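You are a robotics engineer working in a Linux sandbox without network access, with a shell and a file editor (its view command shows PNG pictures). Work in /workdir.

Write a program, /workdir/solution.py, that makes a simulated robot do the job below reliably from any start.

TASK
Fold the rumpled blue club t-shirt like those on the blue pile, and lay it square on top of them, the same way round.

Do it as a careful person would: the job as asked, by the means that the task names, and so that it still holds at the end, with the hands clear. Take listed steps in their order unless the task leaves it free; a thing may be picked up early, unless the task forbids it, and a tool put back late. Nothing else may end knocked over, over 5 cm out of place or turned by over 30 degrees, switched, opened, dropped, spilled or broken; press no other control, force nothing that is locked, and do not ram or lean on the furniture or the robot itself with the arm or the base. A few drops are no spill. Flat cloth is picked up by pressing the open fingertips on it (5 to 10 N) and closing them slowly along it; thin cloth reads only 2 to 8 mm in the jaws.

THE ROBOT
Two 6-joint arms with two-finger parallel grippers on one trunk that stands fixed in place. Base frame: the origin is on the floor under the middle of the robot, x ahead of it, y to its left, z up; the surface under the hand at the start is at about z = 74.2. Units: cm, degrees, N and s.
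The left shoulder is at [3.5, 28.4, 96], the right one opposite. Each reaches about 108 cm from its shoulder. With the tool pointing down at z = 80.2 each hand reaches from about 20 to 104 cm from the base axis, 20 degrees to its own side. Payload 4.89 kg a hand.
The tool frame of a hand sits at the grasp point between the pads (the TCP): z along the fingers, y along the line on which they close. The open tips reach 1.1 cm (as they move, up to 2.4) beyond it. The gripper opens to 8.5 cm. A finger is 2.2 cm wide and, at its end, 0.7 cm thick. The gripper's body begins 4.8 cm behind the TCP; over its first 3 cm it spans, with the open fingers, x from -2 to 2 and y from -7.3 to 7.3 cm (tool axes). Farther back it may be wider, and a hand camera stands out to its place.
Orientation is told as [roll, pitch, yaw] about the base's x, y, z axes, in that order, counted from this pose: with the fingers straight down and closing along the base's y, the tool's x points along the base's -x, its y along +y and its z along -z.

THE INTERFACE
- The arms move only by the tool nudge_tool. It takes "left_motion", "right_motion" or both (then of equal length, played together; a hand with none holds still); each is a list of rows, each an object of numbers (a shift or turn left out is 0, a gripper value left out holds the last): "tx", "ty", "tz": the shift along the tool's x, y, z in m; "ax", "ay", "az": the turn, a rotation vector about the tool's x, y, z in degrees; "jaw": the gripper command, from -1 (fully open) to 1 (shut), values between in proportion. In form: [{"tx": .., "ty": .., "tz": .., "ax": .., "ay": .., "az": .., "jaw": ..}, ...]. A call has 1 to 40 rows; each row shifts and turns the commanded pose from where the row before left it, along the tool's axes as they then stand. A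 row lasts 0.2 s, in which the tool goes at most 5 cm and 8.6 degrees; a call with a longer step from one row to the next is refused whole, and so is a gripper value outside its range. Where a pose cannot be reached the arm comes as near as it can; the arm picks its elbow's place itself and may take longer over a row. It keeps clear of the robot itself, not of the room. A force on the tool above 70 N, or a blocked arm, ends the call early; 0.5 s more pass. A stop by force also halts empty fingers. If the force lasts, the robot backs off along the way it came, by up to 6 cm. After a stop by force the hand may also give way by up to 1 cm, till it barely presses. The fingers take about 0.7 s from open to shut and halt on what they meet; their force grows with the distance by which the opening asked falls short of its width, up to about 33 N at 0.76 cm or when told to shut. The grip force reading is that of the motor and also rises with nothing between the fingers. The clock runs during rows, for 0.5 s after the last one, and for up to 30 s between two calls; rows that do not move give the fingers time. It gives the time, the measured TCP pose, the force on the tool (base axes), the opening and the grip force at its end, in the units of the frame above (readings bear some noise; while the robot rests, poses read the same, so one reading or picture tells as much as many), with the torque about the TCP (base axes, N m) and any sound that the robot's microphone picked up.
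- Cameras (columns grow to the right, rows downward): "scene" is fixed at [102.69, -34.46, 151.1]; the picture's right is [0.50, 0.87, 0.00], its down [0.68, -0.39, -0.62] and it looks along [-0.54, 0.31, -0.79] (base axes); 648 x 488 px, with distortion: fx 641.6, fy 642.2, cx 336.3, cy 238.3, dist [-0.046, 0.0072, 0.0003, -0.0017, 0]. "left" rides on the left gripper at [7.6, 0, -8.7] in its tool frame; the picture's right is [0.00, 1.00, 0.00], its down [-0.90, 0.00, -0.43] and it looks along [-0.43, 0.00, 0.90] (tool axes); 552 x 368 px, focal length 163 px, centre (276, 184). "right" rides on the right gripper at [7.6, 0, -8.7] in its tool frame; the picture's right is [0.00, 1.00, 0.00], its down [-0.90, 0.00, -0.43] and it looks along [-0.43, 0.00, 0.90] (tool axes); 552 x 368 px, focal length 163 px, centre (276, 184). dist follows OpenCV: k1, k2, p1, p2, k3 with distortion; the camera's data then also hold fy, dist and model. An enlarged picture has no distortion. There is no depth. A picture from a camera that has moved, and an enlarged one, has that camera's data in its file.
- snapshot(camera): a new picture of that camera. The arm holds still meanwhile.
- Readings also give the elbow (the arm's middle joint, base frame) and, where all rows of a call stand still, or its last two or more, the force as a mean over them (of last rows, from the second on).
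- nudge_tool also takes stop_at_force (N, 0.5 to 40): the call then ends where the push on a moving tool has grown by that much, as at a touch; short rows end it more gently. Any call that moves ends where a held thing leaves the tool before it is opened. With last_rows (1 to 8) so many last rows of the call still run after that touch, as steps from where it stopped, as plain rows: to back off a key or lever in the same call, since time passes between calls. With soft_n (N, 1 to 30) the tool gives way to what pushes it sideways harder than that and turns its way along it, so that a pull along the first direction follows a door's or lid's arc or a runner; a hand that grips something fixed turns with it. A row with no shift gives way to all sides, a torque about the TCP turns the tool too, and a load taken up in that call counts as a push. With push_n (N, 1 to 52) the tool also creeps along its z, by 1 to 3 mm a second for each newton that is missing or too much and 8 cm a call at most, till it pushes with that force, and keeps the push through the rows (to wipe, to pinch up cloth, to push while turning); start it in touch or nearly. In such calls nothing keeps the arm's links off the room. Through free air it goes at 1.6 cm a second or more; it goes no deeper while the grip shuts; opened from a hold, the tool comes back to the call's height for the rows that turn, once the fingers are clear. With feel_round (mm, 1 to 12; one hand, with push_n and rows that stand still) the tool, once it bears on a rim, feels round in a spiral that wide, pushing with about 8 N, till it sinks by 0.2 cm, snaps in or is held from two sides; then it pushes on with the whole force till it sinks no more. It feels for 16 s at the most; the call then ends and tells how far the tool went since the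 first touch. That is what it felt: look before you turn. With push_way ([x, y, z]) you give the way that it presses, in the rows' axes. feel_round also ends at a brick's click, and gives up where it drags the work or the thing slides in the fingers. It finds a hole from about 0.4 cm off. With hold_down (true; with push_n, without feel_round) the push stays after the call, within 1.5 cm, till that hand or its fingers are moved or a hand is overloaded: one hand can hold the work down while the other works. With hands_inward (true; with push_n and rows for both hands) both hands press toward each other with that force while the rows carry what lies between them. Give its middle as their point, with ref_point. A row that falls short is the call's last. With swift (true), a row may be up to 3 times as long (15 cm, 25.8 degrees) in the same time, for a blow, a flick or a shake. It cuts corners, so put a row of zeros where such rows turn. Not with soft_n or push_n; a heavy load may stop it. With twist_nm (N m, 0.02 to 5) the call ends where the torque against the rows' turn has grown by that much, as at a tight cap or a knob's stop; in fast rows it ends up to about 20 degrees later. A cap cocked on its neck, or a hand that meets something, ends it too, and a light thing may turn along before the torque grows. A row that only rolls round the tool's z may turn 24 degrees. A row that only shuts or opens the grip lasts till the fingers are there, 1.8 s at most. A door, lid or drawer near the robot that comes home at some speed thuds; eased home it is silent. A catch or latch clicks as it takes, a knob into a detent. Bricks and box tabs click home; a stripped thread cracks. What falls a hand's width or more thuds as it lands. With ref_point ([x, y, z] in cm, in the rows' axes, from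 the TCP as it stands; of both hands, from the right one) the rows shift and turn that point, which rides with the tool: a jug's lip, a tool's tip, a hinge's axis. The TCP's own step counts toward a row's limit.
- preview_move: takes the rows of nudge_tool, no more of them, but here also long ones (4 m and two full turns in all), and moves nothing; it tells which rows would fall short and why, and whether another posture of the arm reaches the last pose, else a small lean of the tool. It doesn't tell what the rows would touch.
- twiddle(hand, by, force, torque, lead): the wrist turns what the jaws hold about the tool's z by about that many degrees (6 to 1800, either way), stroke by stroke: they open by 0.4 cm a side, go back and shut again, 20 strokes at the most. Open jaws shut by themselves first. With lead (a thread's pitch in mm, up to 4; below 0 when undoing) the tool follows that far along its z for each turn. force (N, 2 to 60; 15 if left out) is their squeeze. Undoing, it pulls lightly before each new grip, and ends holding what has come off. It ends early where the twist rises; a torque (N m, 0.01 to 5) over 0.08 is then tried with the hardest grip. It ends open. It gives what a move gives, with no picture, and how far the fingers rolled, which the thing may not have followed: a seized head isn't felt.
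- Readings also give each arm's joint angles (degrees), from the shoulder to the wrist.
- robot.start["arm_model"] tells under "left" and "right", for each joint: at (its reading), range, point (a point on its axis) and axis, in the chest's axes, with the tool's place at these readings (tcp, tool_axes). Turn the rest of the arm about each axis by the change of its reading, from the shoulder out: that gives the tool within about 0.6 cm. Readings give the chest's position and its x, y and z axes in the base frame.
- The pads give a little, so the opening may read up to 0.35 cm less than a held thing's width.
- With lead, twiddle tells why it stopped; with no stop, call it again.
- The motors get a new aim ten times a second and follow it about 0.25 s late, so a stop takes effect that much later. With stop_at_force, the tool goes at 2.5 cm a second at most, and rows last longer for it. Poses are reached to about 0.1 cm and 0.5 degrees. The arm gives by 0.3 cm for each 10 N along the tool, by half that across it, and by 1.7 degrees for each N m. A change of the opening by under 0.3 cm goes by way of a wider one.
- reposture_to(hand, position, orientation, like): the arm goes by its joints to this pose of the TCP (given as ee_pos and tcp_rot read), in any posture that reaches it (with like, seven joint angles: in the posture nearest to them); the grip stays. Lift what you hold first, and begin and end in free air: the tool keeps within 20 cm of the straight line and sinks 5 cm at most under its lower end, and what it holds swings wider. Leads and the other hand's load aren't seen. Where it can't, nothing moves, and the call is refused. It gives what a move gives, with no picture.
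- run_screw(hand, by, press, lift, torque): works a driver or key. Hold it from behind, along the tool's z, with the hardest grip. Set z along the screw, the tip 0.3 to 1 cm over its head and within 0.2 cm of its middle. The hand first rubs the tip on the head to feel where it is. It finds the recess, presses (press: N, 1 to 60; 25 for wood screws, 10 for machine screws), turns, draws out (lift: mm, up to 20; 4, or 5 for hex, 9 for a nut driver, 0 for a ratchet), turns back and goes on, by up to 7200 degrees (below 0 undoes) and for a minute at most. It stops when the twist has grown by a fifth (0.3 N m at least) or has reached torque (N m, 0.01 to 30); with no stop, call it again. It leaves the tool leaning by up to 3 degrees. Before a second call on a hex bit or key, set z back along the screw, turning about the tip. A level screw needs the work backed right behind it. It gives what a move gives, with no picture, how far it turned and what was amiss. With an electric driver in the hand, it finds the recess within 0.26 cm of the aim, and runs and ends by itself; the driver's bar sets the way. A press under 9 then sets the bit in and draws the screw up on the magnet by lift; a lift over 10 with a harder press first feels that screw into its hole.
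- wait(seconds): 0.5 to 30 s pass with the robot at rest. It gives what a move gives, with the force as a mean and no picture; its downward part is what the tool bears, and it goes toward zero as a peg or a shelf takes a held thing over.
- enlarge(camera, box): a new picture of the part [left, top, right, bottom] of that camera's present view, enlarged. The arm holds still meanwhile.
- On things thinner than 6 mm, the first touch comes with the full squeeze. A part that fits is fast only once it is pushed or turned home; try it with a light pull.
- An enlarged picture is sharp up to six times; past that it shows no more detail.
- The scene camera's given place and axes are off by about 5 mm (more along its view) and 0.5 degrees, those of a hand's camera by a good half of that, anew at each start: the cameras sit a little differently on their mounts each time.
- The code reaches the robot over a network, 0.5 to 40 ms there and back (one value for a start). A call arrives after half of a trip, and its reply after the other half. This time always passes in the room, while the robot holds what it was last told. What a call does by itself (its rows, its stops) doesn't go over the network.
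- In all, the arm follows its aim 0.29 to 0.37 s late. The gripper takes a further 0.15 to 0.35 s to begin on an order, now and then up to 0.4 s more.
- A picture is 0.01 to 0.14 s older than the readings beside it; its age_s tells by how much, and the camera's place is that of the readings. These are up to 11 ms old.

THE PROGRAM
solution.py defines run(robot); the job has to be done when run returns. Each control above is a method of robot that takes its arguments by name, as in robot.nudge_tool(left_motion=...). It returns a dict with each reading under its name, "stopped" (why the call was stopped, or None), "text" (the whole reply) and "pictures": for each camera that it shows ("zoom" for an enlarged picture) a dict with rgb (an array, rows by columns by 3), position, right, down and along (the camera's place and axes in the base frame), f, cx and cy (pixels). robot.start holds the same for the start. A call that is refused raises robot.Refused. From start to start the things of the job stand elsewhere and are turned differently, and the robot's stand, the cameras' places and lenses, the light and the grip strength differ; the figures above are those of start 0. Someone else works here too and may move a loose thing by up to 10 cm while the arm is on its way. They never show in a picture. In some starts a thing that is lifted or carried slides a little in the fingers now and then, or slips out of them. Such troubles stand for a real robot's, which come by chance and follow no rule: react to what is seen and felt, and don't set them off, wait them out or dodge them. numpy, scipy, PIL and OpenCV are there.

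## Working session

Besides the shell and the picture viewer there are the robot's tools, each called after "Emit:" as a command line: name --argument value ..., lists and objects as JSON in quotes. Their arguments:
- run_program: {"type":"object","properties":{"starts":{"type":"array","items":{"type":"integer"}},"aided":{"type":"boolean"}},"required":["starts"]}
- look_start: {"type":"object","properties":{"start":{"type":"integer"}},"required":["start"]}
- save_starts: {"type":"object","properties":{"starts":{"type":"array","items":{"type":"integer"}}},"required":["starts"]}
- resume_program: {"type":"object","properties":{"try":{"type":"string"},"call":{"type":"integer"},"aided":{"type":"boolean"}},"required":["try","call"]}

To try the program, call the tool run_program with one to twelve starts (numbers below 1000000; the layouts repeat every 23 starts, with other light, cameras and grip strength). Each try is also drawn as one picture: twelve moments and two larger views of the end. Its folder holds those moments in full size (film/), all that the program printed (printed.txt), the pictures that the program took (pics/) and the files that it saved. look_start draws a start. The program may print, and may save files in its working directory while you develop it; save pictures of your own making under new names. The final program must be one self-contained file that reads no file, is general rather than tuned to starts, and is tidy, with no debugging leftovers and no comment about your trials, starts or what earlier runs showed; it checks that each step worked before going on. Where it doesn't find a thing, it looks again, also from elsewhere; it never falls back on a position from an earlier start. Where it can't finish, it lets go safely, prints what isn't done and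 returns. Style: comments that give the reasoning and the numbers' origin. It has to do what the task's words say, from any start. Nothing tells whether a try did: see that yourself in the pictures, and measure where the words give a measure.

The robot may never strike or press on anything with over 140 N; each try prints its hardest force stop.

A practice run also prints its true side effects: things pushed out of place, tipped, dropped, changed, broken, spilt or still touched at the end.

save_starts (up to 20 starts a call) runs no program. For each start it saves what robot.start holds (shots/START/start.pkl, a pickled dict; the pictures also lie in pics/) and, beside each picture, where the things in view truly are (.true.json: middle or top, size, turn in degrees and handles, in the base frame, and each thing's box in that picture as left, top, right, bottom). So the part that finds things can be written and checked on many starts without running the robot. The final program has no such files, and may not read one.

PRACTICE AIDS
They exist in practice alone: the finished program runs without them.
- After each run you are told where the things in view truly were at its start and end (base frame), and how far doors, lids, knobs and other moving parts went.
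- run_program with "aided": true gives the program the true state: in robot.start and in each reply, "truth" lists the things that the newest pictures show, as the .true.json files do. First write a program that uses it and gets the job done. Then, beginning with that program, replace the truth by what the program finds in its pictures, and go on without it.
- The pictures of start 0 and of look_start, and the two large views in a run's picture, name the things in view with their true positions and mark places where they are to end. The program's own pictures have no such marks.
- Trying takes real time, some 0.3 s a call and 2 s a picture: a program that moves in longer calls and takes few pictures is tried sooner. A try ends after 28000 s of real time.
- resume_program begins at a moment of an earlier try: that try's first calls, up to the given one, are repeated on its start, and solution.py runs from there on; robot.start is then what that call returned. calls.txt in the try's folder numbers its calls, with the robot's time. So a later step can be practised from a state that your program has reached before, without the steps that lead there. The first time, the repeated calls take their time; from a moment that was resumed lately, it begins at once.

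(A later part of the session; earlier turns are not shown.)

View /workdir/dev/m.png

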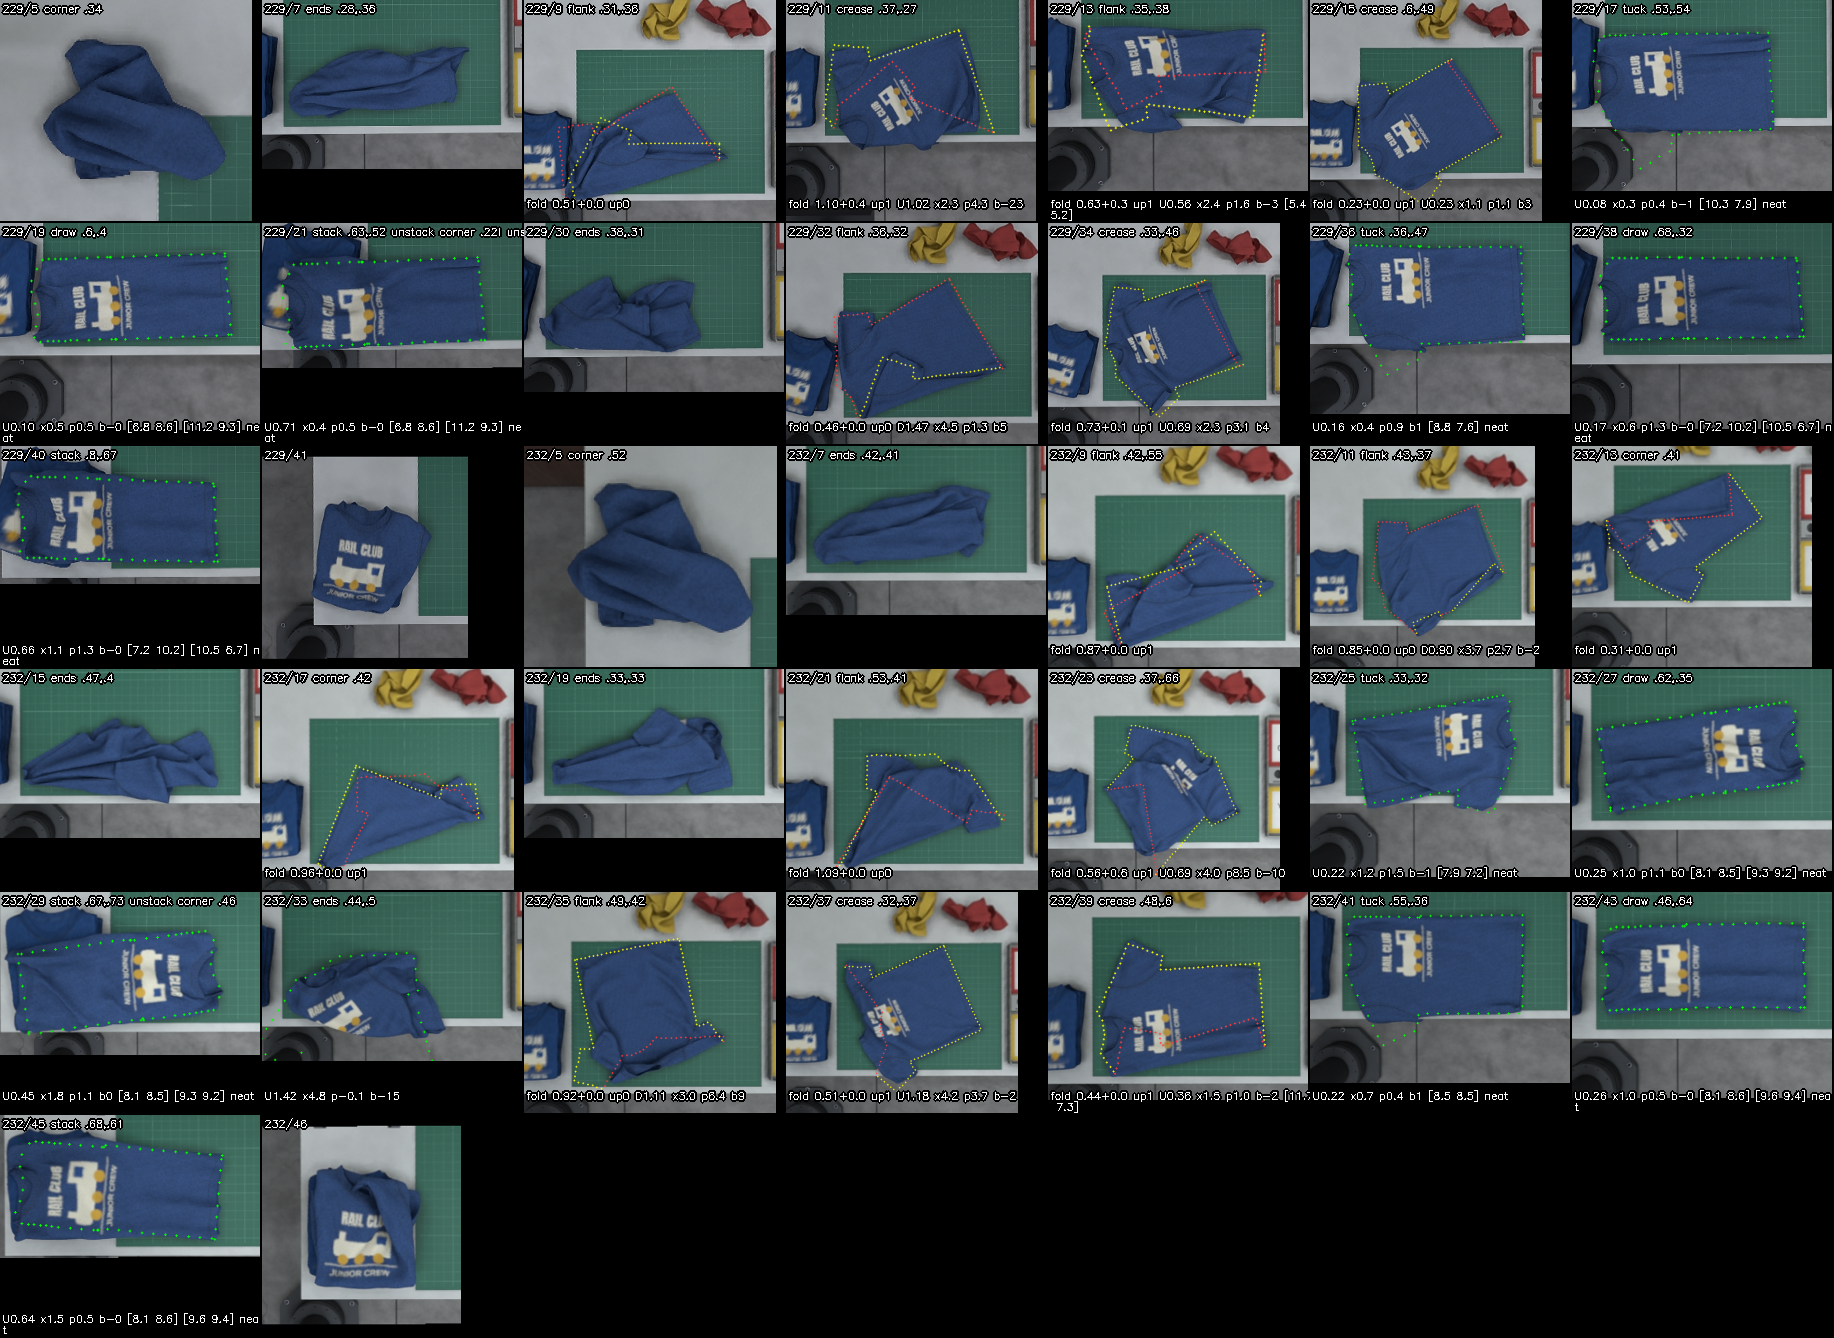

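```bash
cd /workdir; ls; ls src dev; wc -l src/*; cat src/z_job.py
```

```text
dev
pics
runs
shots
solution.py
src
start0
dev:
__pycache__
all.py
build.py
cal.pkl
col.py
ed.py
ends.py
exp.py
fake.py
final.py
grid.py
grips.py
last.py
lib.py
m.png
m1.png
m2.png
mont.py
off.py
pre.py
reach.py
seq.py
sheet.py
sheet0.png
sheet1.png
sheet2.png
sheet3.png
sheet4.png
src_009
src_012
src_016
src_018
src_020
src_020b
src_021
src_022
stat.py
steps.sh
t.py
t_cal.py
t_cal2.py
t_half.py
t_plan.py
t_show.py
t_spread.py
vis.py
x.json
x_block.py
x_gap.py
x_job.py
x_main.py
x_stack.py
x_survey.py
xb.sh
xs.sh

src:
a_head.py
b_arms.py
c_eyes.py
d_shirt.py
dev_hooks.py
e_bench.py
f_holds.py
g_hands.py
z_job.py
   84 src/a_head.py
  361 src/b_arms.py
  148 src/c_eyes.py
  373 src/d_shirt.py
   17 src/dev_hooks.py
  167 src/e_bench.py
  332 src/f_holds.py
   82 src/g_hands.py
  422 src/z_job.py
 1986 total
# ---------------------------------------------------------------- the job

MOST_STEPS = 66             # a fold takes six steps when all goes well
# What differs between the ways to hang the shirt from both hands: how much it matters that the
# jaws close across the hands' line, their opening, how deep the cloth hangs, and the most that
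# the hands can be apart.
Kind = collections.namedtuple("Kind", "name strictness opening depth widest")
BY_ENDS = Kind("ends", LOOSE, NARROW, DIAGONAL + 2, 53)
BY_FLANK = Kind("flank", LOOSE, NARROW, FROM_FLANK, 38)
BY_CREASE = Kind("crease", STRICT, WIDE, FROM_CREASE, 40)
CHECKED = vec(-18, 0, 18)   # where along the shirt its creases are judged
# One such hold: its own cost, the two places (the left hand's first), the lays that may follow,
# the hands' distance once the cloth is taut, and the sides that will then lie tucked under.
Hold = collections.namedtuple("Hold", "kind cost points lays span tucked", defaults=[()])


def landmark(cloth, shape, point):
    """Where to pinch the corner of the real cloth that is nearest to this corner of the fitted
    shape, and whether another layer is in the way (see Fold.overlap)."""
    place = shape.where(point)
    out = unit(place - shape.where(0.9 * point))
    near = cloth.near(place, 6)
    if not len(near):
        return place, 2
    overlap = shape.overlap(point)
    if not overlap or cloth.distance(place)[0] > -3.5:
        corner = near[np.argmax(near @ out - 0.5 * np.abs((near - place) @ across(out)))]
        place = cloth.near(corner, 3.4).mean(0)
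    return place, overlap


def within_edge(cloth, line):
    """The point 2 cm before this line, of points 0.2 cm apart, last leaves the cloth."""
    inside = np.flatnonzero(cloth.distance(line) < 0)
    return line[inside[-1] - 10] if len(inside) > 10 else None


def crease_ends(cloth, spread, side, offsets):
    """The two places to pinch on a line along this side, 2 cm within the cloth's real ends.
    `offsets` tells the line's distance from the middle line, by x."""
    x = np.arange(HEM - 4, NECK + 4, 0.2)
    line = spread.place(np.c_[x, side * np.broadcast_to(offsets(x), x.shape)])
    if np.sum(cloth.distance(line) < 0) > 100:
        return np.array([within_edge(cloth, line), within_edge(cloth, line[::-1])])


def crease_aim(x):
    """Where to pinch for a crease. The soft fold bulges by 0.3 cm, and the hem's corners spread
    by as much again when the strip is halved."""
    return CREASE - np.interp(x, [HEM, NECK], [0.8, 0.3])


def crease_error(spread, side):
    return np.abs(spread.crease(side, CHECKED) - CREASE).max()


def is_neat(cloth, spread):
    """Flat, with nothing sticking out, and creased about where the pile's shirts are."""
    if spread.misfit(cloth) > 0.8 or spread.errors(cloth).max() > 3 or spread.pleat > 3:
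        return False
    if len(spread.creases) == 1:
        return crease_error(spread, *spread.creases) < 2.5
    off_centre = spread.crease(1, PRINT[0]) - spread.width(PRINT[0]) / 2
    too_wide = spread.width(CHECKED) - 2 * CREASE
    return abs(off_centre) < 1.6 and -1.8 < too_wide.min() and too_wide.max() < 2.2


class Job:
    """Each step begins with a fresh look, so a shirt that has slipped, been moved or fallen
    badly is simply taken up again from the state that it is in."""

    def __init__(self, robot):
        self.rig = Rig(robot)
        self.hands = Hands(self.rig)
        self.library = FoldLibrary()
        self.bench = self.planner = None
        self.steps = []
        self.tucked = ()        # the sides that should be lying tucked under
        self.chance = np.random.default_rng(0)

    def run(self):
        self.bench = Bench(self.rig)
        self.planner = Planner(self.bench)
        for _ in range(MOST_STEPS):
            try:
                if self.step(self.survey() if self.steps else self.bench.heap):
                    return
            except Mishap as mishap:
                dev("MISHAP", mishap)  # DEV
                self.steps.append("mishap")
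                self.recover()
        self.bench.find_shirt()  # DEV
        raise Stuck("the shirt would not lie as it should")

    def survey(self):
        """Look at the pile, on which the plans depend, and at the shirt."""
        if self.bench.follow_pile():
            self.planner = Planner(self.bench)
        return self.bench.find_shirt()

    def step(self, cloth):
        """Do the most advanced thing that the shirt's state allows. True when all is done."""
        if cloth is None:
            return self.unstack()
        spread = fit_spread(cloth, self.tucked)
        neat = spread and self.tucked and is_neat(cloth, spread)
        dev_state(cloth, spread, None, neat)  # DEV
        if neat and len(self.tucked) == 2 and self.tries("stack") < 3:
            return self.stack(spread)
        if neat and len(self.tucked) == 1 and self.tries("tuck") < 4 and self.tuck(cloth, spread):
            return False
        if spread and (spread.misfit(cloth) > 2.1 or abs(spread.bend) > 25 or spread.pleat > 10):
            spread = None
        holds = []
        if spread and spread.face_up and self.tries("crease") < 6:
            holds += self.crease_holds(cloth, spread)
        # With a single fold the shirt covers at least half of its 1400 square cm.
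        folds = fit_fold(cloth, self.library) if cloth.area > 700 and len(self.tucked) < 2 else []
        dev_state(cloth, spread, folds, neat)  # DEV
        shapes = [(fold.misfit + fold.doubt, fold) for fold in folds[:1]]
        shapes += [(spread.misfit(cloth) + 0.2, spread)] if spread else []
        off, shape = min(shapes, key=lambda pair: pair[0], default=(np.inf, None))
        if off > (0.7 if self.streak("corner") else 1.55):      # a cone can mimic a fold
            shape = None
        if shape and self.tries("flank") < 4:
            holds += self.flank_holds(cloth, shape)
        if self.rehang(holds):
            return False
        if self.steps[-1:] == ["corner"] or self.steps[-3:] == ["corner", "ends", "mishap"]:
            if (not self.tries("ends") or cloth.area < 700) and self.rehang(self.end_holds(cloth)):
                return False
        self.take_corner(cloth, shape)
        return False

    def tries(self, name):
        """How often this step was begun since the shirt last hung from one corner."""
        return list(itertools.takewhile(lambda step: step != "corner", self.steps[::-1])).count(name)

    def streak(self, name):
        """How often this step has just been done in a row."""
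        return len(list(itertools.takewhile(lambda step: step == name, self.steps[::-1])))

    def whim(self):
        """A random cost that grows with recent mishaps, so that they are not simply repeated."""
        return self.chance.uniform(0, 6 * self.steps[-4:].count("mishap"))

    def begin(self, name, grips, opening, outline):
        self.steps.append(name)
        dev("STEP", name, *[x for h in grips for x in (h, grips[h])])  # DEV
        self.hands.pinch(grips, opening)
        self.bench.expected = bounds(outline, 6)

    def recover(self):
        """After a mishap, set down whatever is still held."""
        rig, hands = self.rig, self.hands
        for _ in range(3):
            try:
                high = [h for h in hands.holding if rig.width(h) >= HELD
                        and rig.aim[h][2] > self.bench.ground(rig.aim[h][:2]) + 5]
                if high:
                    hand = min(high, key=lambda h: self.planner.cone_lays(h).costs.min())
                    hands.keep(hand)
                    self.steps.append("corner")
                    self.trail_alone(hand)
                elif hands.holding:
                    hands.release(vec(0, 0))
                return
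            except Mishap as mishap:
                dev("MISHAP again", mishap)  # DEV
                rig.part()
        raise Stuck("the arms are blocked")

    def take_corner(self, cloth, shape):
        """Hang the shirt from one corner, which shakes out any tangle, and trail it."""
        options = [(-40 * sharp + self.chance.uniform(0, self.steps.count("corner")), point)
                   for _, point, sharp in cloth.tips()]
        for side in (1, -1) if shape else ():   # from a hem corner the opposite cuff hangs lowest
            point, overlap = landmark(cloth, shape, CORNER * [1, side])
            options.append((10 * overlap - 27, point))
        # Where it was just held to no avail, layers may be bunched; they would stay so.
        bunched = lambda point: any(length(point - place) < 7 for place in self.hands.let_go)
        self.take_best_corner([(cost + 12 * bunched(point), point) for cost, point in options
                               if cloth.distance(point)[0] < 0], cloth)

    def take_best_corner(self, options, cloth):
        best = np.inf, None
        for (cost, point), hand in itertools.product(options, HANDS):
            lays = self.planner.cone_lays(hand)
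            cost += lays.costs.min() + self.whim()
            if cost < best[0] and point[0] > 1.2 - RIM:
                grips, strain = choose_grips(self.bench, {hand: point}, 0, lays.ends[np.argmin(lays.costs)], 0)
                best = min(best, (cost + strain, grips), key=lambda option: option[0])
        if best[1] is None:
            raise Stuck("the shirt is out of reach")
        self.begin("corner", best[1], NARROW, cloth.edge)
        self.trail_alone(*best[1])

    def trail_alone(self, hand):
        lays, here = self.planner.cone_lays(hand), self.hands.middle()
        lay = lays.some(np.argmin(lays.costs + length(lays.before(CONE) - here) / 100))
        self.tucked = ()
        self.bench.expected = bounds(lay.place(grid([0, CONE + 4], [-11, 11])), 6)
        stations = lay.stations(CONE, 0, None)
        self.hands.carry([(0.8 * here + 0.2 * stations[0][0], TABLE + 38, 0, None), *stations])
        self.hands.release(lay.ways)

    def end_holds(self, cloth):
        """The trailed shirt by its two ends. Between two opposite corners it hangs with a single
        fold, which can be recognised."""
        return [Hold(BY_ENDS, -length(a[0] - b[0]) - 15 * (a[2] + b[2]), np.array([a[1], b[1]]),
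                     self.planner.ends_lays(sense), ENDS_SPAN)
                for a, b in itertools.permutations(cloth.tips(), 2) for sense in (1, -1)
                if length(a[0] - b[0]) > 28]

    def flank_holds(self, cloth, shape):
        """By the cuff and the hem corner of one side. No cloth lies beyond that line, so the
        shirt hangs in one layer and can be laid flat, either side up."""
        holds = []
        for side in (1, -1):
            points, overlaps = zip(*(landmark(cloth, shape, point) for point in flank_hold(side)))
            if max(overlaps) < 2 and length(points[0] - points[1]) > 20:
                true_side = side if shape.face_up else -side
                cost = 25 + 8 * sum(overlaps)       # dearer than going on to a crease
                holds += [Hold(BY_FLANK, cost + (0 if up else 3), np.array(points)[::order],
                               self.planner.flank_lays(true_side, order, up), length(CUFF - CORNER))
                          for order in (1, -1) for up in (True, False)]
        return holds

    def crease_holds(self, cloth, spread):
        """The face-up shirt by the line of one crease. That draws out any pleat and lets the
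        other side fall open, and as it is trailed down again the flap comes to lie underneath."""
        holds = []
        for side in (1, -1):
            if side in spread.creases:      # a good crease is kept, by pinching just within it
                usable = crease_error(spread, side) < 1.5
                points = crease_ends(cloth, spread, side, lambda x: spread.crease(side, x) - 1.2)
            else:                           # the other flap must not reach under this pinch
                usable = spread.crease(-side, HEM) > 5.5
                points = crease_ends(cloth, spread, side, crease_aim)
            doubt = np.array([np.inf] if points is None else [spread.misfit(cloth, p) for p in points])
            if usable and doubt.max() < 1.0:
                cost = 15 * np.maximum(doubt - 0.4, 0).sum() + 12 * max(self.streak("crease") - 1, 0)
                holds += [Hold(BY_CREASE, cost, points[::order], self.planner.crease_lays(side, order),
                               length(points[0] - points[1]), (side,)) for order in (1, -1)]
        return holds

    def lift(self, here, lay, depth, turn, span):
        """Stations from the table to the end of a lay; at the second the shirt hangs free."""
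        over = (here + lay.before(depth / 2)) / 2
        return [(over, TABLE + 0.8 * depth, turn / 2, None), *lay.stations(depth, turn, span)]

    def rehang(self, holds):
        """Take the best of these holds, lift the shirt, stretch it and trail it down again.
        False if none is within reach."""
        planner, hands = self.planner, self.hands
        options = []
        for hold in holds:
            if hold.points[:, 0].min() > 1.2 - RIM:
                pinch = planner.pair(hold.points[None], hold.kind.strictness)[0]
                costs = (hold.lays.costs + hold.cost + self.whim()
                         + planner.turn_cost(hold.points[0] - hold.points[1], hold.lays.lines))
                options += [(costs[k] + min(pinch, 15), costs[k], hold, hold.lays.some(k))
                            for k in np.argsort(costs)[:2]]
        best = np.inf, None
        for estimate, cost, hold, lay in sorted(options, key=lambda option: option[0])[:14]:
            if estimate < best[0] - 1:
                turn = planner.turn(hold.points[0] - hold.points[1], lay.lines)
                grips, strain = self.try_out(hold.points, hold.kind.strictness, self.lift(
                    hold.points.mean(0), lay, hold.kind.depth, turn, hold.span))
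                dev("  option", hold.kind.name, hold.points, "own", float(hold.cost), "lay", lay.costs, lay.ends, bearing(lay.ways), "turn", turn, "estimate", estimate - cost, "strain", strain)  # DEV
                if cost + strain < best[0] and strain < 45:
                    best = cost + strain, (grips, hold, lay)
        if best[1] is None:
            return False
        grips, hold, lay = best[1]
        name, _, opening, depth, widest = hold.kind
        self.begin(name, grips, opening, lay.place(grid([-2, depth + 2], [-26, 26])))
        self.tucked = ()

        def stations():
            return self.lift(hands.middle(), lay, depth, planner.turn(hands.bar(), lay.lines), None)

        hands.carry(stations()[:2])
        hands.stretch(widest)
        hands.carry(stations()[2:])
        self.tucked = hold.tucked
        hands.release(lay.ways)
        return True

    def try_out(self, points, strictness, stations):
        """The grips for two points and the cost of going on through the stations, in thought."""
        end, _, turn, span = stations[-1]
        grips, cost = choose_grips(self.bench, dict(zip(HANDS, points)), strictness, end, turn, span)
        try:
            return grips, cost + (self.rig.sweep(grips, stations)[1] if grips else 0)
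        except Mishap:
            return None, np.inf

    def tuck(self, cloth, spread):
        """Lift the second side by its crease line just until its flap hangs, and trail it back."""
        side = -self.tucked[0]
        # Half of the first crease's error is made up for, to keep the width.
        points = crease_ends(cloth, spread, side,
                             lambda x: crease_aim(x) + 0.5 * (CREASE - spread.crease(-side, x)))
        if points is None or points[:, 0].min() < 1.2 - RIM:
            return False
        out = turned(vec(0, side), spread.angle)
        arc = [(points.mean(0) - back * out, TABLE + height, 0, None) for back, height in ARC]
        grips, cost = min((self.try_out(points[::order], STRICT, arc) for order in (1, -1)),
                          key=lambda option: option[1])
        dev("  option tuck", points, cost)  # DEV
        if cost > 30:
            return False
        self.begin("tuck", grips, WIDE, spread.outline())
        self.tucked = (1, -1)
        self.hands.carry(arc, step=3.5)
        self.hands.release(out)
        return True

    def draw(self, spread, shift, order):
        """Draw the strip lengthwise by one end, and find it again."""
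        along = heading(spread.axis().angle) * shift
        points = spread.axis().place(end_hold(shift)[::order])
        end = points.mean(0) + along
        floor = self.bench.ground(points + along).max()
        stations = [(place, floor + height, 0, None)
                    for place, height in ((points.mean(0), 3), (end, 3), (end, 1.5))]
        grips, cost = self.try_out(points, LOOSE, stations)
        dev("  option draw", points, shift, cost)  # DEV
        if not grips:
            raise Mishap("the strip is out of reach")
        self.begin("draw", grips, WIDE, spread.outline() + along)
        self.hands.carry(stations, step=3)
        self.hands.release(unit(along))
        cloth = self.bench.find_shirt()
        spread = cloth and follow_strip(cloth, spread, along)
        dev_state(cloth, spread, None, is_neat(cloth, spread))  # DEV
        if not spread or spread.misfit(cloth) > 1.5:
            raise Mishap("the strip has come undone")
        return spread

    def stack(self, spread):
        """Lift the strip by its middle, which folds it in half, and trail it onto the pile."""
        bench, planner, hands = self.bench, self.planner, self.hands
        pile = bench.pile = bench.find_pile(bench.pile.place(PACK_MIDDLE), spread.outline())
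        costs = planner.finishing(lambda points: spread.axis().place(points)[None], 0)
        choice = min(costs, key=lambda key: costs[key][0])
        dev("  halving", costs[None], choice, costs[choice])  # DEV
        if choice:
            spread = self.draw(spread, *choice)
        axis, way = spread.axis(), -heading(pile.angle)
        lay = Lays(pile.place([HALFWAY + 0.42 * WIDE, 0]), way, -1, 0)
        turn = planner.turn(heading(axis.angle + 90), lay.lines)
        # Clear of the table, over the pile's far end, and then forward as fast as down.
        stations = [(axis.place([HALFWAY, 0]), TABLE + 27, 0, None)] + [
            (lay.before(back), PILE_TOP + height, turn, None)
            for back, height in ((24, 24), (23, 20), (6, 5.5), (0, 1.5))]
        options = []
        for inset in INSET - vec(0, 0.5, 1, 1.6):     # the arms may need more room
            half = spread.width(HALFWAY) / 2 - inset
            points = axis.place([(HALFWAY, half), (HALFWAY, -half)])
            grips, cost = self.try_out(points, STRICTEST, stations)
            options.append((cost + 10 * (INSET - inset), grips))
            dev("  option stack", points, cost)  # DEV
        _, grips = min(options, key=lambda option: option[0])
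        if not grips:
            self.steps.append("stack")
            return False
        self.begin("stack", grips, WIDE, bench.pile_outline(0))
        self.tucked = ()
        hands.carry(stations[:2], step=3.5)
        hands.carry([(end, z, 0, None) for end, z, _, _ in stations[2:]], step=3)
        hands.release(way)
        fussy = len(self.steps) < MOST_STEPS / 3        # while there is ample time to do better
        return bench.lies_square(bench.look_at_pile(), fussy) or self.unstack()

    def unstack(self):
        """Take a shirt that lies badly on the pile off again, to start afresh."""
        bench = self.bench
        cloth = bench.look_at_pile()
        if cloth is None or len(self.steps) > MOST_STEPS - 20:      # too late to start afresh
            raise Stuck("the shirt does not lie square on the pile")
        self.steps.append("unstack")
        dev("STEP unstack")  # DEV
        # Where it overhangs, the cloth is surely the loose shirt; else its middle is tried.
        places = [bench.pile.place(PACK_MIDDLE + [x, 0]) for x in (0, 6)]
        places += [tip[1] for tip in cloth.tips()]
        options = [(2 * max(-bench.off_pile(p), 0) ** 0.5, p) for p in places
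                   if not -2 < bench.off_pile(p) < 4]
        self.take_best_corner(options, cloth)
        return False

    def finish(self):
        """Let go of whatever is held, and clear the hands."""
        try:
            self.recover()
            self.rig.travel({h: self.rig.idle(h) for h in HANDS})
        except (Stuck, Mishap) as trouble:
            print("The hands could not be cleared:", trouble)


def dev_state(cloth, spread, folds, neat):  # DEV
    v = cloth.view; im = np.ascontiguousarray(v.rgb[::-1, ::-1, ::-1])  # DEV
    px = lambda p: np.int32(np.array(v.shape)[::-1] - 1 - v.cells(p)[:, ::-1])  # DEV
    text = f"A{cloth.area:.0f} P{cloth.print_area:.0f}"  # DEV
    if folds: text += f" fold {folds[0].misfit:.2f}+{folds[0].doubt:.1f} up{folds[0].face_up:d}"  # DEV
    if spread: text += f" {'U' if spread.face_up else 'D'}{spread.misfit(cloth):.2f} x{spread.errors(cloth).max():.1f} p{spread.pleat:.1f} b{spread.bend:.0f} " + " ".join(str(c.round(1)) for c in spread.creases.values()) + " neat" * bool(neat)  # DEV
    if folds:  # DEV
        for q, t in zip(px(folds[0].where(PATTERN.edge)), (folds[0].beyond(PATTERN.edge) > 0) == folds[0].flap_on_top): cv2.circle(im, tuple(q), 1, (0, 255, 255) if t else (60, 60, 255), -1)  # DEV
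    elif spread:  # DEV
        for q in px(spread.outline())[::2]: cv2.circle(im, tuple(q), 1, (0, 255, 0), -1)  # DEV
    cv2.imwrite(f"s{_n[0]:02d}.png", im); dev("STATE", _n[0], text)  # DEV


def run(robot):
    robot = DevResume(robot)  # DEV
    job = Job(robot)
    try:
        job.run()
    except (Stuck, Mishap) as trouble:
        print("The shirt is not folded and stacked:", trouble)
    job.finish()
```

```bash
cd /workdir; cat src/e_bench.py
```

```text
# ---------------------------------------------------------------- the work place

RIM = 2.5                   # the table ends this far in front of the mat


def rectangle(points):
    """Middle, bearing of the short side, and short and long side of the least box round points."""
    middle, (a, b), angle = cv2.minAreaRect(np.float32(points))
    return vec(*middle), angle + (0 if a < b else 90), vec(min(a, b), max(a, b))


def find_mat(rig):
    """Lay the working frame on the mat: origin at its near left corner, x away from the robot.
    Returns the mat's far right corner and a view of the table round it."""
    views = [View(rig.camera(picture), vec(10, -110), vec(140, 110), TABLE, 2,
                  None if name == "scene" else CLEAR_ROWS)
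             for name, picture in rig.robot.start["pictures"].items()]
    view, green = views[0], np.any([v.green for v in views], 0)
    elsewhere = [vec(70, 0), vec(60, -45), vec(60, 45)]
    for looks in range(7):
        patches = view.patches(morph(green, cv2.MORPH_CLOSE, 2), 80)
        if patches:
            middle, angle, size = rectangle(view.points()[patches[0]])
            middle = (rig.turn.T @ vec(*middle, 0) + rig.origin)[:2]
            angle = angle + bearing(rig.turn[0])
            angle += 180 * (heading(angle) @ middle < 0)
            rig.set_frame(middle + turned(size * [-0.5, 0.5], angle), angle)
            rim = morph(patches[0], cv2.MORPH_DILATE, view.scale)
            rim_seen = view.seen[rim].all() and not (rim[[0, -1]].any() or rim[:, [0, -1]].any())
            if looks and rim_seen and size[0] > 35:
                return size * [1, -1]
            middle = size * [0.5, -0.5]
        elif elsewhere:
            rig.set_frame(vec(0, 0), 0)
            middle = elsewhere.pop(0)
        else:
            break
        view = look(rig, middle - [31, 50], middle + [31, 50], scale=4)
        green = view.green
    raise Stuck("the mat is not to be seen")


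def bounds(points, margin):
    return points.min(0) - margin, points.max(0) + margin


class Bench:
    """The mat, the pile, and the free room on the table."""

    def __init__(self, rig):
        self.rig = rig
        self.far = find_mat(rig)
        self.mat = corners(vec(0, self.far[1]), vec(self.far[0], 0))
        self.around = vec(-5, self.far[1] - 25), vec(self.far[0] + 20, 32)
        self.pile = self.find_pile(None)
        self.expected = self.around
        heap = self.find_shirt()
        if heap is None:
            raise Stuck("the rumpled shirt is not to be seen")
        self.chart = Chart(self.around[0] - 30, self.around[1] + 30, 1)
        # Free are the mat, a narrow rim round it, and the spot where the shirt lay.
        self.room = np.minimum(self.chart.outside(self.chart.fill(self.mat)) - 1.5,
                               self.chart.outside(self.chart.fill(hull(heap.edge))) - 2)
        for arm in rig.arms.values():
            arm.ground = self.ground
        self.heap = heap

    def pile_outline(self, margin):
        return self.pile.place(corners(vec(NECK - PACK[0], -PACK[1] / 2) - margin,
                                       vec(NECK, PACK[1] / 2) + margin))

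    def off_pile(self, points):
        inside = self.pile.pattern(points) - PACK_MIDDLE
        return np.max(np.abs(inside) - PACK / 2, -1)

    def ground(self, points):
        return np.where(self.off_pile(points) < 1.5, PILE_TOP, TABLE)

    def trespass(self, points):
        """How far these points lie outside the free room, or within a centimetre of the pile."""
        return np.maximum(np.maximum(self.chart.read(self.room, points), 1 - self.off_pile(points)), 0)

    def hemmed_in(self, points):
        """How much these points lack of the 5 cm that a pinch needs from what may stand round
        the free room. Nothing stands at the front."""
        return np.clip(self.chart.read(self.room, np.maximum(points, [6, -np.inf])) + 5, 0, 5)

    def see_pile(self, place, loose=None):
        """One look for the pile's top shirt, from above this place or else all round: its pose
        and how far its outline is off. `loose` is the outline of the shirt to be folded."""
        region = self.around if place is None else (place - 20, place + 20)
        # A folded shirt's outline is that of its rounded sides, halfway up.
        view = look(self.rig, *region, PILE_TOP - 1.8, 4 if place is None else 6)
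        hidden = None
        if loose is not None:
            shrink = (view.eye[2] - view.z) / (view.eye[2] - TABLE)
            hidden = morph(view.fill(view.eye[:2] + (loose - view.eye[:2]) * shrink),
                           cv2.MORPH_DILATE, 1.2 * view.scale)
        fits = [fit_pack(cloth, anchor) for cloth in cloths(view, hidden) for anchor in cloth.prints()]
        for pose, off in fits: dev("pile", pose.place(PACK_MIDDLE), wrap(pose.angle), off)  # DEV
        return min(fits, key=lambda fit: fit[1], default=(None, np.inf))

    def find_pile(self, place, loose=None):
        """The pose of the pile's top shirt, measured from right above it."""
        for _ in range(5):
            pose, off = self.see_pile(place, loose)
            middle = pose.place(PACK_MIDDLE) if off < 2.5 else None
            if place is not None and off < 1.0 and length(middle - place) < 4:
                return pose
            place = middle
        raise Stuck("the blue pile is not to be seen")

    def follow_pile(self):
        """Whether the pile has been moved; if so, it is measured anew. While the loose shirt
        hides it, it is taken to be where it was."""
        old = self.pile.place(PACK_MIDDLE)
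        pose, off = self.see_pile(old)
        if off > 1.5 or length(pose.place(PACK_MIDDLE) - old) < 2.5:
            return False
        try:
            self.pile = self.find_pile(pose.place(PACK_MIDDLE))
        except Stuck:
            return False
        return True

    def find_shirt(self):
        """The loose shirt, seen whole and from close by; None if none lies beside the pile."""
        low, high = self.expected
        cloth = None
        for _ in range(4):
            view = look(self.rig, low, high, TABLE + 0.5)
            off_table = view.points()[..., 0] < 0.3 - RIM
            found = cloths(view, view.hidden_by(self.pile_outline(1.0), PILE_TOP) | off_table)
            if not found:
                if low is self.around[0]:
                    return None
                low, high = self.around
                continue
            cloth = found[0]
            framed = morph(np.pad(view.seen, 1), cv2.MORPH_ERODE, 2)[1:-1, 1:-1]
            whole = not (cloth.mask & ~framed).any()
            low, high = bounds(cloth.edge, 6 if whole else 12)
            self.expected = low, high
            if whole and view.shape[1] < 100 * view.scale:
                break
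        return cloth

    def look_at_pile(self):
        """The cloth on the pile, seen at the height of a third shirt, or None."""
        view = look(self.rig, *bounds(self.pile_outline(0), 9), PILE_TOP + 1.5, 6)
        middle = self.pile.place(PACK_MIDDLE)
        return min(cloths(view), key=lambda cloth: cloth.distance(middle)[0], default=None)

    def lies_square(self, cloth, fussy):
        """Whether this cloth on the pile shows one print where the pile's was, turned the same
        way, with little hanging over and little of the pile left bare."""
        if cloth is None or not 0.6 < cloth.print_area / PRINT_AREA < 1.3:
            return False
        pose, off = fit_pack(cloth, cloth.print_middle())
        turn = abs(wrap(pose.angle - self.pile.angle))
        shift = length(pose.place(PACK_MIDDLE) - self.pile.place(PACK_MIDDLE))
        misplaced = length(cloth.print_middle() - self.pile.place(PRINT))
        overhang = np.mean(self.off_pile(cloth.points) > 2) * cloth.area
        dev("SQUARE turn", turn, "shift", shift, "print", misplaced, "off", off, "overhang", overhang, "area", cloth.area)  # DEV
        # Degrees, cm, cm and square cm; 3 square cm are a shoulder that begins to droop.
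        limits = (6, 1.5, 2.2, 3) if fussy else (8, 2.2, 3, 15)
        return bool(np.all(vec(turn, shift, misplaced, overhang) < limits))
```

```bash
cd /workdir; cat src/a_head.py src/c_eyes.py src/g_hands.py src/dev_hooks.py
```

```text
"""Fold the rumpled club t-shirt like those on the blue pile, and lay it square on top of them.

The shirts on the pile lie print up, with both sides tucked under and the lower half folded
beneath the chest. The loose shirt gets there by steps, each of which pinches it, lets it hang
and trails it down again:

    corner  from one corner, which shakes out any tangle and leaves a cone
    ends    from both ends of that cone, which leaves a single fold that can be recognised
    flank   from a cuff and the hem corner below it, which lays it flat and can turn it over
    crease  from the line of the first crease, so that this side comes to lie underneath
    tuck    the same for the other side, in a low arc that leaves the first as it is
    draw    lengthwise along the table, if the middle of the strip is out of reach
    stack   from the middle of the strip, which halves it, onto the pile

Before each step the hand cameras look at the pile and at the shirt, and the shirt's pattern is
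fitted to what they see. That checks the last step and decides on the next. A last look checks the
result; a shirt that does not lie square is taken off and folded anew.

Units are cm, degrees and N.
"""
import collections
import functools
import itertools

import cv2
import numpy as np
from scipy import ndimage, optimize
from scipy.spatial.transform import Rotation

HANDS = ("left", "right")
TABLE = 74.2                # height of the mat, as the task gives it
PILE_TOP = TABLE + 4.0      # two folded shirts of 2 cm each


def vec(*numbers):
    return np.array(numbers, float)


def unit(v):
    return v / max(np.linalg.norm(v), 1e-9)


def heading(degrees):
    a = np.radians(degrees)
    return np.stack([np.cos(a), np.sin(a)], -1)


def bearing(v):
    return np.degrees(np.arctan2(v[..., 1], v[..., 0]))


def wrap(degrees):
    return (degrees + 180) % 360 - 180


def across(v):
    """The vector turned a quarter turn to the left."""
    return np.stack([-v[..., 1], v[..., 0]], -1)


def turned(points, degrees):
    c, s = heading(degrees)
    return points @ np.array([[c, s], [-s, c]])


def length(v):
    return np.linalg.norm(v, axis=-1)


def at_height(points, z):
    return np.concatenate([points, np.full(points.shape[:-1] + (1,), z)], -1)


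def grid(*axes):
    """All combinations of the given values, one to a row."""
    return np.stack(np.meshgrid(*axes, indexing="ij"), -1).reshape(-1, len(axes)).astype(float)


class Mishap(Exception):
    """A step did not go as planned; the shirt has to be looked at again."""


class Stuck(Exception):
    """The job cannot go on."""
# ---------------------------------------------------------------- pictures

CLEAR_ROWS = 200        # in a hand camera's picture the fingers begin below this row


def project(camera, points):
    offset = np.asarray(points, float) - camera["position"]
    depth = np.maximum(offset @ camera["along"], 1e-3)
    return np.stack([camera["cx"] + camera["f"] * (offset @ camera["right"]) / depth,
                     camera["cy"] + camera["f"] * (offset @ camera["down"]) / depth], -1)


def hand_camera(pose):
    """Where the hand's camera would be at this pose (the task's figures for its mount)."""
    axes = tool_axes(pose)[0]
    return dict(position=pose[:3] + axes @ CAMERA, right=axes[:, 1], f=163, cx=276, cy=184,
                down=axes @ vec(-0.9, 0, -0.43), along=axes @ vec(-0.43, 0, 0.9))


def corners(low, high):
    return np.array([low, [high[0], low[1]], high, [low[0], high[1]]], float)


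def disc(radius):
    size = 2 * int(round(radius)) + 1
    return cv2.getStructuringElement(cv2.MORPH_ELLIPSE, (size, size))


def morph(mask, kind, radius):
    return cv2.morphologyEx(mask.astype(np.uint8), kind, disc(radius)).astype(bool)


class Chart:
    """A raster over a rectangle of the table; rows run along x and columns along y."""

    def __init__(self, low, high, scale):
        self.low, self.scale = np.asarray(low, float), scale
        self.shape = tuple(np.ceil((high - self.low) * scale).astype(int))

    def points(self):
        return self.place(np.moveaxis(np.indices(self.shape), 0, -1))

    def place(self, cells):
        return self.low + (cells + 0.5) / self.scale

    def cells(self, points):
        return (points - self.low) * self.scale - 0.5

    def read(self, raster, points):
        where = np.moveaxis(self.cells(np.atleast_2d(points)), -1, 0)
        return ndimage.map_coordinates(raster, where, order=1, mode="nearest", output=float)

    def fill(self, polygon):
        mask = np.zeros(self.shape, np.uint8)
        cv2.fillPoly(mask, [np.int32(self.cells(polygon)[:, ::-1] * 16)], 1, shift=4)
        return mask.astype(bool)

    def outside(self, mask):
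        """Signed distance from the mask's edge in cm, negative within."""
        distance = ndimage.distance_transform_edt
        return np.where(mask, 0.5 - distance(mask), distance(~mask) - 0.5) / self.scale

    def outline(self, mask):
        found, _ = cv2.findContours(mask.astype(np.uint8), cv2.RETR_EXTERNAL, cv2.CHAIN_APPROX_NONE)
        return self.place(max(found, key=len)[:, 0, ::-1])

    def patches(self, mask, least):
        """The mask's connected parts of at least this many square cm, largest first."""
        labels, _ = ndimage.label(mask)
        areas = np.bincount(labels.ravel())[1:] / self.scale ** 2
        return [labels == k + 1 for k in np.argsort(-areas) if areas[k] >= least]


def hull(points):
    return cv2.convexHull(np.float32(points))[:, 0].astype(float)


class View(Chart):
    """A picture laid flat on a level plane, and its colours."""

    def __init__(self, camera, low, high, z, scale, last_row=None):
        super().__init__(low, high, scale)
        self.eye, self.z = camera["position"], z
        pixels = np.float32(project(camera, at_height(self.points(), z)) - 0.5)
        rows, columns = camera["rgb"].shape[:2]
        self.seen = np.all((pixels >= 0) & (pixels <= [columns - 1, last_row or rows - 1]), -1)
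        pixels[~self.seen] = -9
        self.rgb = cv2.remap(camera["rgb"], pixels, None, cv2.INTER_CUBIC)
        smooth = cv2.GaussianBlur(np.float32(self.rgb), (0, 0), 0.8) + 2
        # Logs of colour ratios do not depend on shade. Red against green is about -0.5 on the
        # mat, -0.35 on the shirt and 0 on the table; blue against green -0.1, 0.45 and 0.05.
        red, blue = np.log(smooth[..., 0] / smooth[..., 1]), np.log(smooth[..., 2] / smooth[..., 1])
        self.green = self.seen & (red < -0.28) & (blue < 0.16) & (smooth[..., 1] > 30)
        if self.green.sum() > 60 * scale ** 2:      # the mat tells this camera's colour cast
            red -= np.median(red[self.green]) + 0.52
            blue -= np.median(blue[self.green]) + 0.10
        self.shade = np.log(smooth.sum(-1))
        self.blue = self.seen & (blue > 0.19) & (blue - red > 0.42)
        self.yellow = self.seen & (red > 0) & (blue < -0.35)
        self.pale = self.seen & ~self.blue & (red > -0.22) & (smooth[..., 1] > 50)

    def hidden_by(self, polygon, top):
        """The part of this view that is covered by an upright block."""
        stretch = (self.eye[2] - self.z) / (self.eye[2] - top)
        return self.fill(hull(np.vstack([polygon, self.eye[:2] + (polygon - self.eye[:2]) * stretch])))


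def viewpoint(arm, low, high):
    """The pose from which the camera sees the rectangle most nearly from above, and how far
    off its middle that is. The picture is clear from 23 degrees behind the fingers' line to 31
    ahead of it, and far wider sideways."""
    middle = (low + high) / 2
    height = max(26.0, 1.02 * (high - low)[0], 0.45 * (high - low)[1])
    inward = unit(arm.root[:2] - middle)
    for offset in sorted(range(-30, 70, 3), key=abs):
        eye = middle + offset * inward
        angles = np.degrees(np.arctan2(vec(low[0], high[0]) - eye[0], height))
        sideways = np.degrees(np.arctan2(middle[1] - eye[1], height))
        for roll in (0, 0.5, 1):
            pose = vec(0, 0, 0, 0, angles.mean() - 4, roll * sideways)
            pose[:3] = vec(*eye, TABLE + height) - tool_axes(pose)[0] @ CAMERA
            pose = arm.unwound(pose)
            if arm.fits(pose)[0]:
                return pose, abs(offset)
    return None, np.inf


def look(rig, low, high, z=TABLE, scale=5):
    """A view of the rectangle, by the hand that is placed better, with the other out of it."""
    options = {h: viewpoint(rig.arms[h], low, high) for h in HANDS}
    hand = min(HANDS, key=lambda h: options[h][1] + 0.1 * rig.arms[h].distance((low + high) / 2))
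    if options[hand][0] is None:
        raise Stuck("no hand can look there")
    rig.travel({h: options[h][0] if h == hand else rig.idle(h) for h in HANDS})
    return glance(rig, hand, low, high, z, scale)


def glance(rig, hand, low, high, z, scale):
    """A view of the rectangle from where the hand is."""
    pixels = project(hand_camera(rig.aim[hand]), at_height(corners(low, high), z))
    first = np.clip(pixels.min(0) - 3, 0, [512, CLEAR_ROWS - 40])
    last = np.clip(pixels.max(0) + 3, first + 30, [552, CLEAR_ROWS])
    reply = rig.robot.enlarge(camera=hand, box=[int(k) for k in (*first, *last)])
    camera = rig.camera(reply["pictures"]["zoom"])
    last_row = camera["cy"] + (CLEAR_ROWS - 184) * camera["f"] / 163
    view = View(camera, low, high, z, scale, min(last_row, len(camera["rgb"]) - 1))
    dev_view(view, camera)  # DEV
    return view
# ---------------------------------------------------------------- handling cloth

PRESS = 8.0         # N on the open fingertips; the task asks for 5 to 10
# Openings to pinch with. The narrow one tends to take the top of two sheets alone, the wide one
# gathers all layers. The gathered ridge holds half the opening's length of cloth.
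NARROW, WIDE = 3.8, 5.0
HELD = 0.1          # cm: cloth reads 0.2 to 0.8 in the jaws, empty jaws read 0


class Hands:
    """Pinching, carrying and letting go."""

    def __init__(self, rig):
        self.rig = rig
        self.holding = []
        self.let_go = []        # where the cloth was last released

    def go(self, *legs, **options):
        stopped = self.rig.move(*legs, **options)
        if stopped:
            raise Mishap(stopped)

    def check(self):
        empty = [h for h in self.holding if self.rig.width(h) < HELD]
        if empty:
            raise Mishap(f"nothing in the {empty[0]} hand")

    def poses(self):
        return {h: self.rig.aim[h] for h in self.holding}

    def middle(self):
        return np.mean([pose[:2] for pose in self.poses().values()], 0)

    def bar(self):
        """From the right hand to the left."""
        return self.rig.aim["left"][:2] - self.rig.aim["right"][:2]

    def pinch(self, grips, opening):
        """Press the open fingertips on the cloth, close them along it, and lift a little."""
        rig = self.rig
        at = lambda z, **more: dict({h: raised(pose, z) for h, pose in grips.items()}, **more)
        above = at(10)
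        if (not all(rig.arms[h].fits(pose)[0] for h, pose in above.items())
                or len(above) == 2 and rig.gap(**above)[0] < APART):
            above, _ = rig.together(above)
        rig.travel({h: above.get(h, rig.idle(h)) for h in HANDS}, opening)
        self.go(at(2), at(0.6, step=1))
        self.holding = list(grips)
        self.go(at(0.6, rows=4), at(0.6, opening=0, rows=3), push_n=PRESS)
        self.go(at(2, step=1))
        self.check()

    def carry(self, stations, step=4.9):
        path, _ = self.rig.sweep(self.poses(), stations)
        self.go(*[dict(poses, step=step) for poses in path])
        self.check()

    def stretch(self, most):
        """Draw the hands apart until the cloth between them is just taut."""
        to = lambda span: self.rig.sweep(
            self.poses(), [(self.middle(), self.rig.aim["left"][2], 0, span)])[0]
        if most - length(self.bar()) > 0.5:
            taut = self.rig.move(*to(most), stop_at_force=2.5)
            self.check()
            if taut:        # the stop comes 0.3 s late, that is 0.8 cm a hand
                self.go(*to(length(self.bar()) - 1.0))
        dev("span", length(self.bar()))  # DEV

    def keep(self, hand):
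        """Leave the cloth to this hand alone."""
        for other in set(self.holding) - {hand}:
            self.go({other: self.rig.aim[other], "opening": 3.5})
            self.rig.travel({other: self.rig.idle(other)})
        self.holding = [hand]

    def release(self, way):
        """Open, and brush the pinched ridge outwards while rising."""
        poses, self.holding = self.poses(), []
        self.let_go = [pose[:2] for pose in poses.values()]
        away = lambda z: self.rig.together(
            {h: pose + vec(*1.5 * way, z, 0, 0, 0) for h, pose in poses.items()})[0]
        self.go(dict(poses, opening=3.5), away(0.5), away(8))
import os, re, time, pickle  # DEV
_t0 = time.time(); _n = [0]; START = int((re.search(r"start(\d+)", os.getcwd()) or [0, -1])[1])  # DEV
def dev(*a):  # DEV
    with open("log.txt", "a") as f: f.write(" ".join(str(np.round(x, 1).tolist() if isinstance(x, (np.ndarray, float)) else x) for x in a) + "\n")  # DEV
def dev_move(rig, hands, n, options):  # DEV
    r = rig.reading  # DEV
    dev(f"   [{r['time_s']:6.1f} real {time.time() - _t0:5.0f}] n={n}", options or "", (r["stopped"] or "")[:90], re.findall(r"[^.\n]*(?:short|block|reach|sound|heard)[^\n]*", r["text"])[:2] or "", *[x for h in hands for x in ("|", h[0], rig.measured(h), "err", length(rig.measured(h)[:3] - rig.aim[h][:3]), "F", rig.force(h), f"w{rig.width(h)} g{r[h + '_grasp_force']}")])  # DEV
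def dev_view(view, camera):  # DEV
    _n[0] += 1  # DEV
    pickle.dump(dict(camera=camera, low=view.low, high=view.low + np.array(view.shape) / view.scale, z=view.z, scale=view.scale), open(f"v{_n[0]:02d}.pkl", "wb"))  # DEV
    cv2.imwrite(f"v{_n[0]:02d}.png", view.rgb[::-1, ::-1, ::-1]); dev("view", _n[0], "eye", view.eye)  # DEV
class DevResume:  # DEV
    def __init__(s, robot):  # DEV
        s.r = robot; s.start = robot.start  # DEV
        if robot.start["time_s"] > 1:  # DEV
            o = pickle.load(open(f"/workdir/shots/{START % 23}/start.pkl", "rb")); s.start = {**o, **{k: v for k, v in robot.start.items() if k not in ("pictures", "arm_model")}}  # DEV
    def __getattr__(s, k): return getattr(s.r, k)  # DEV
```

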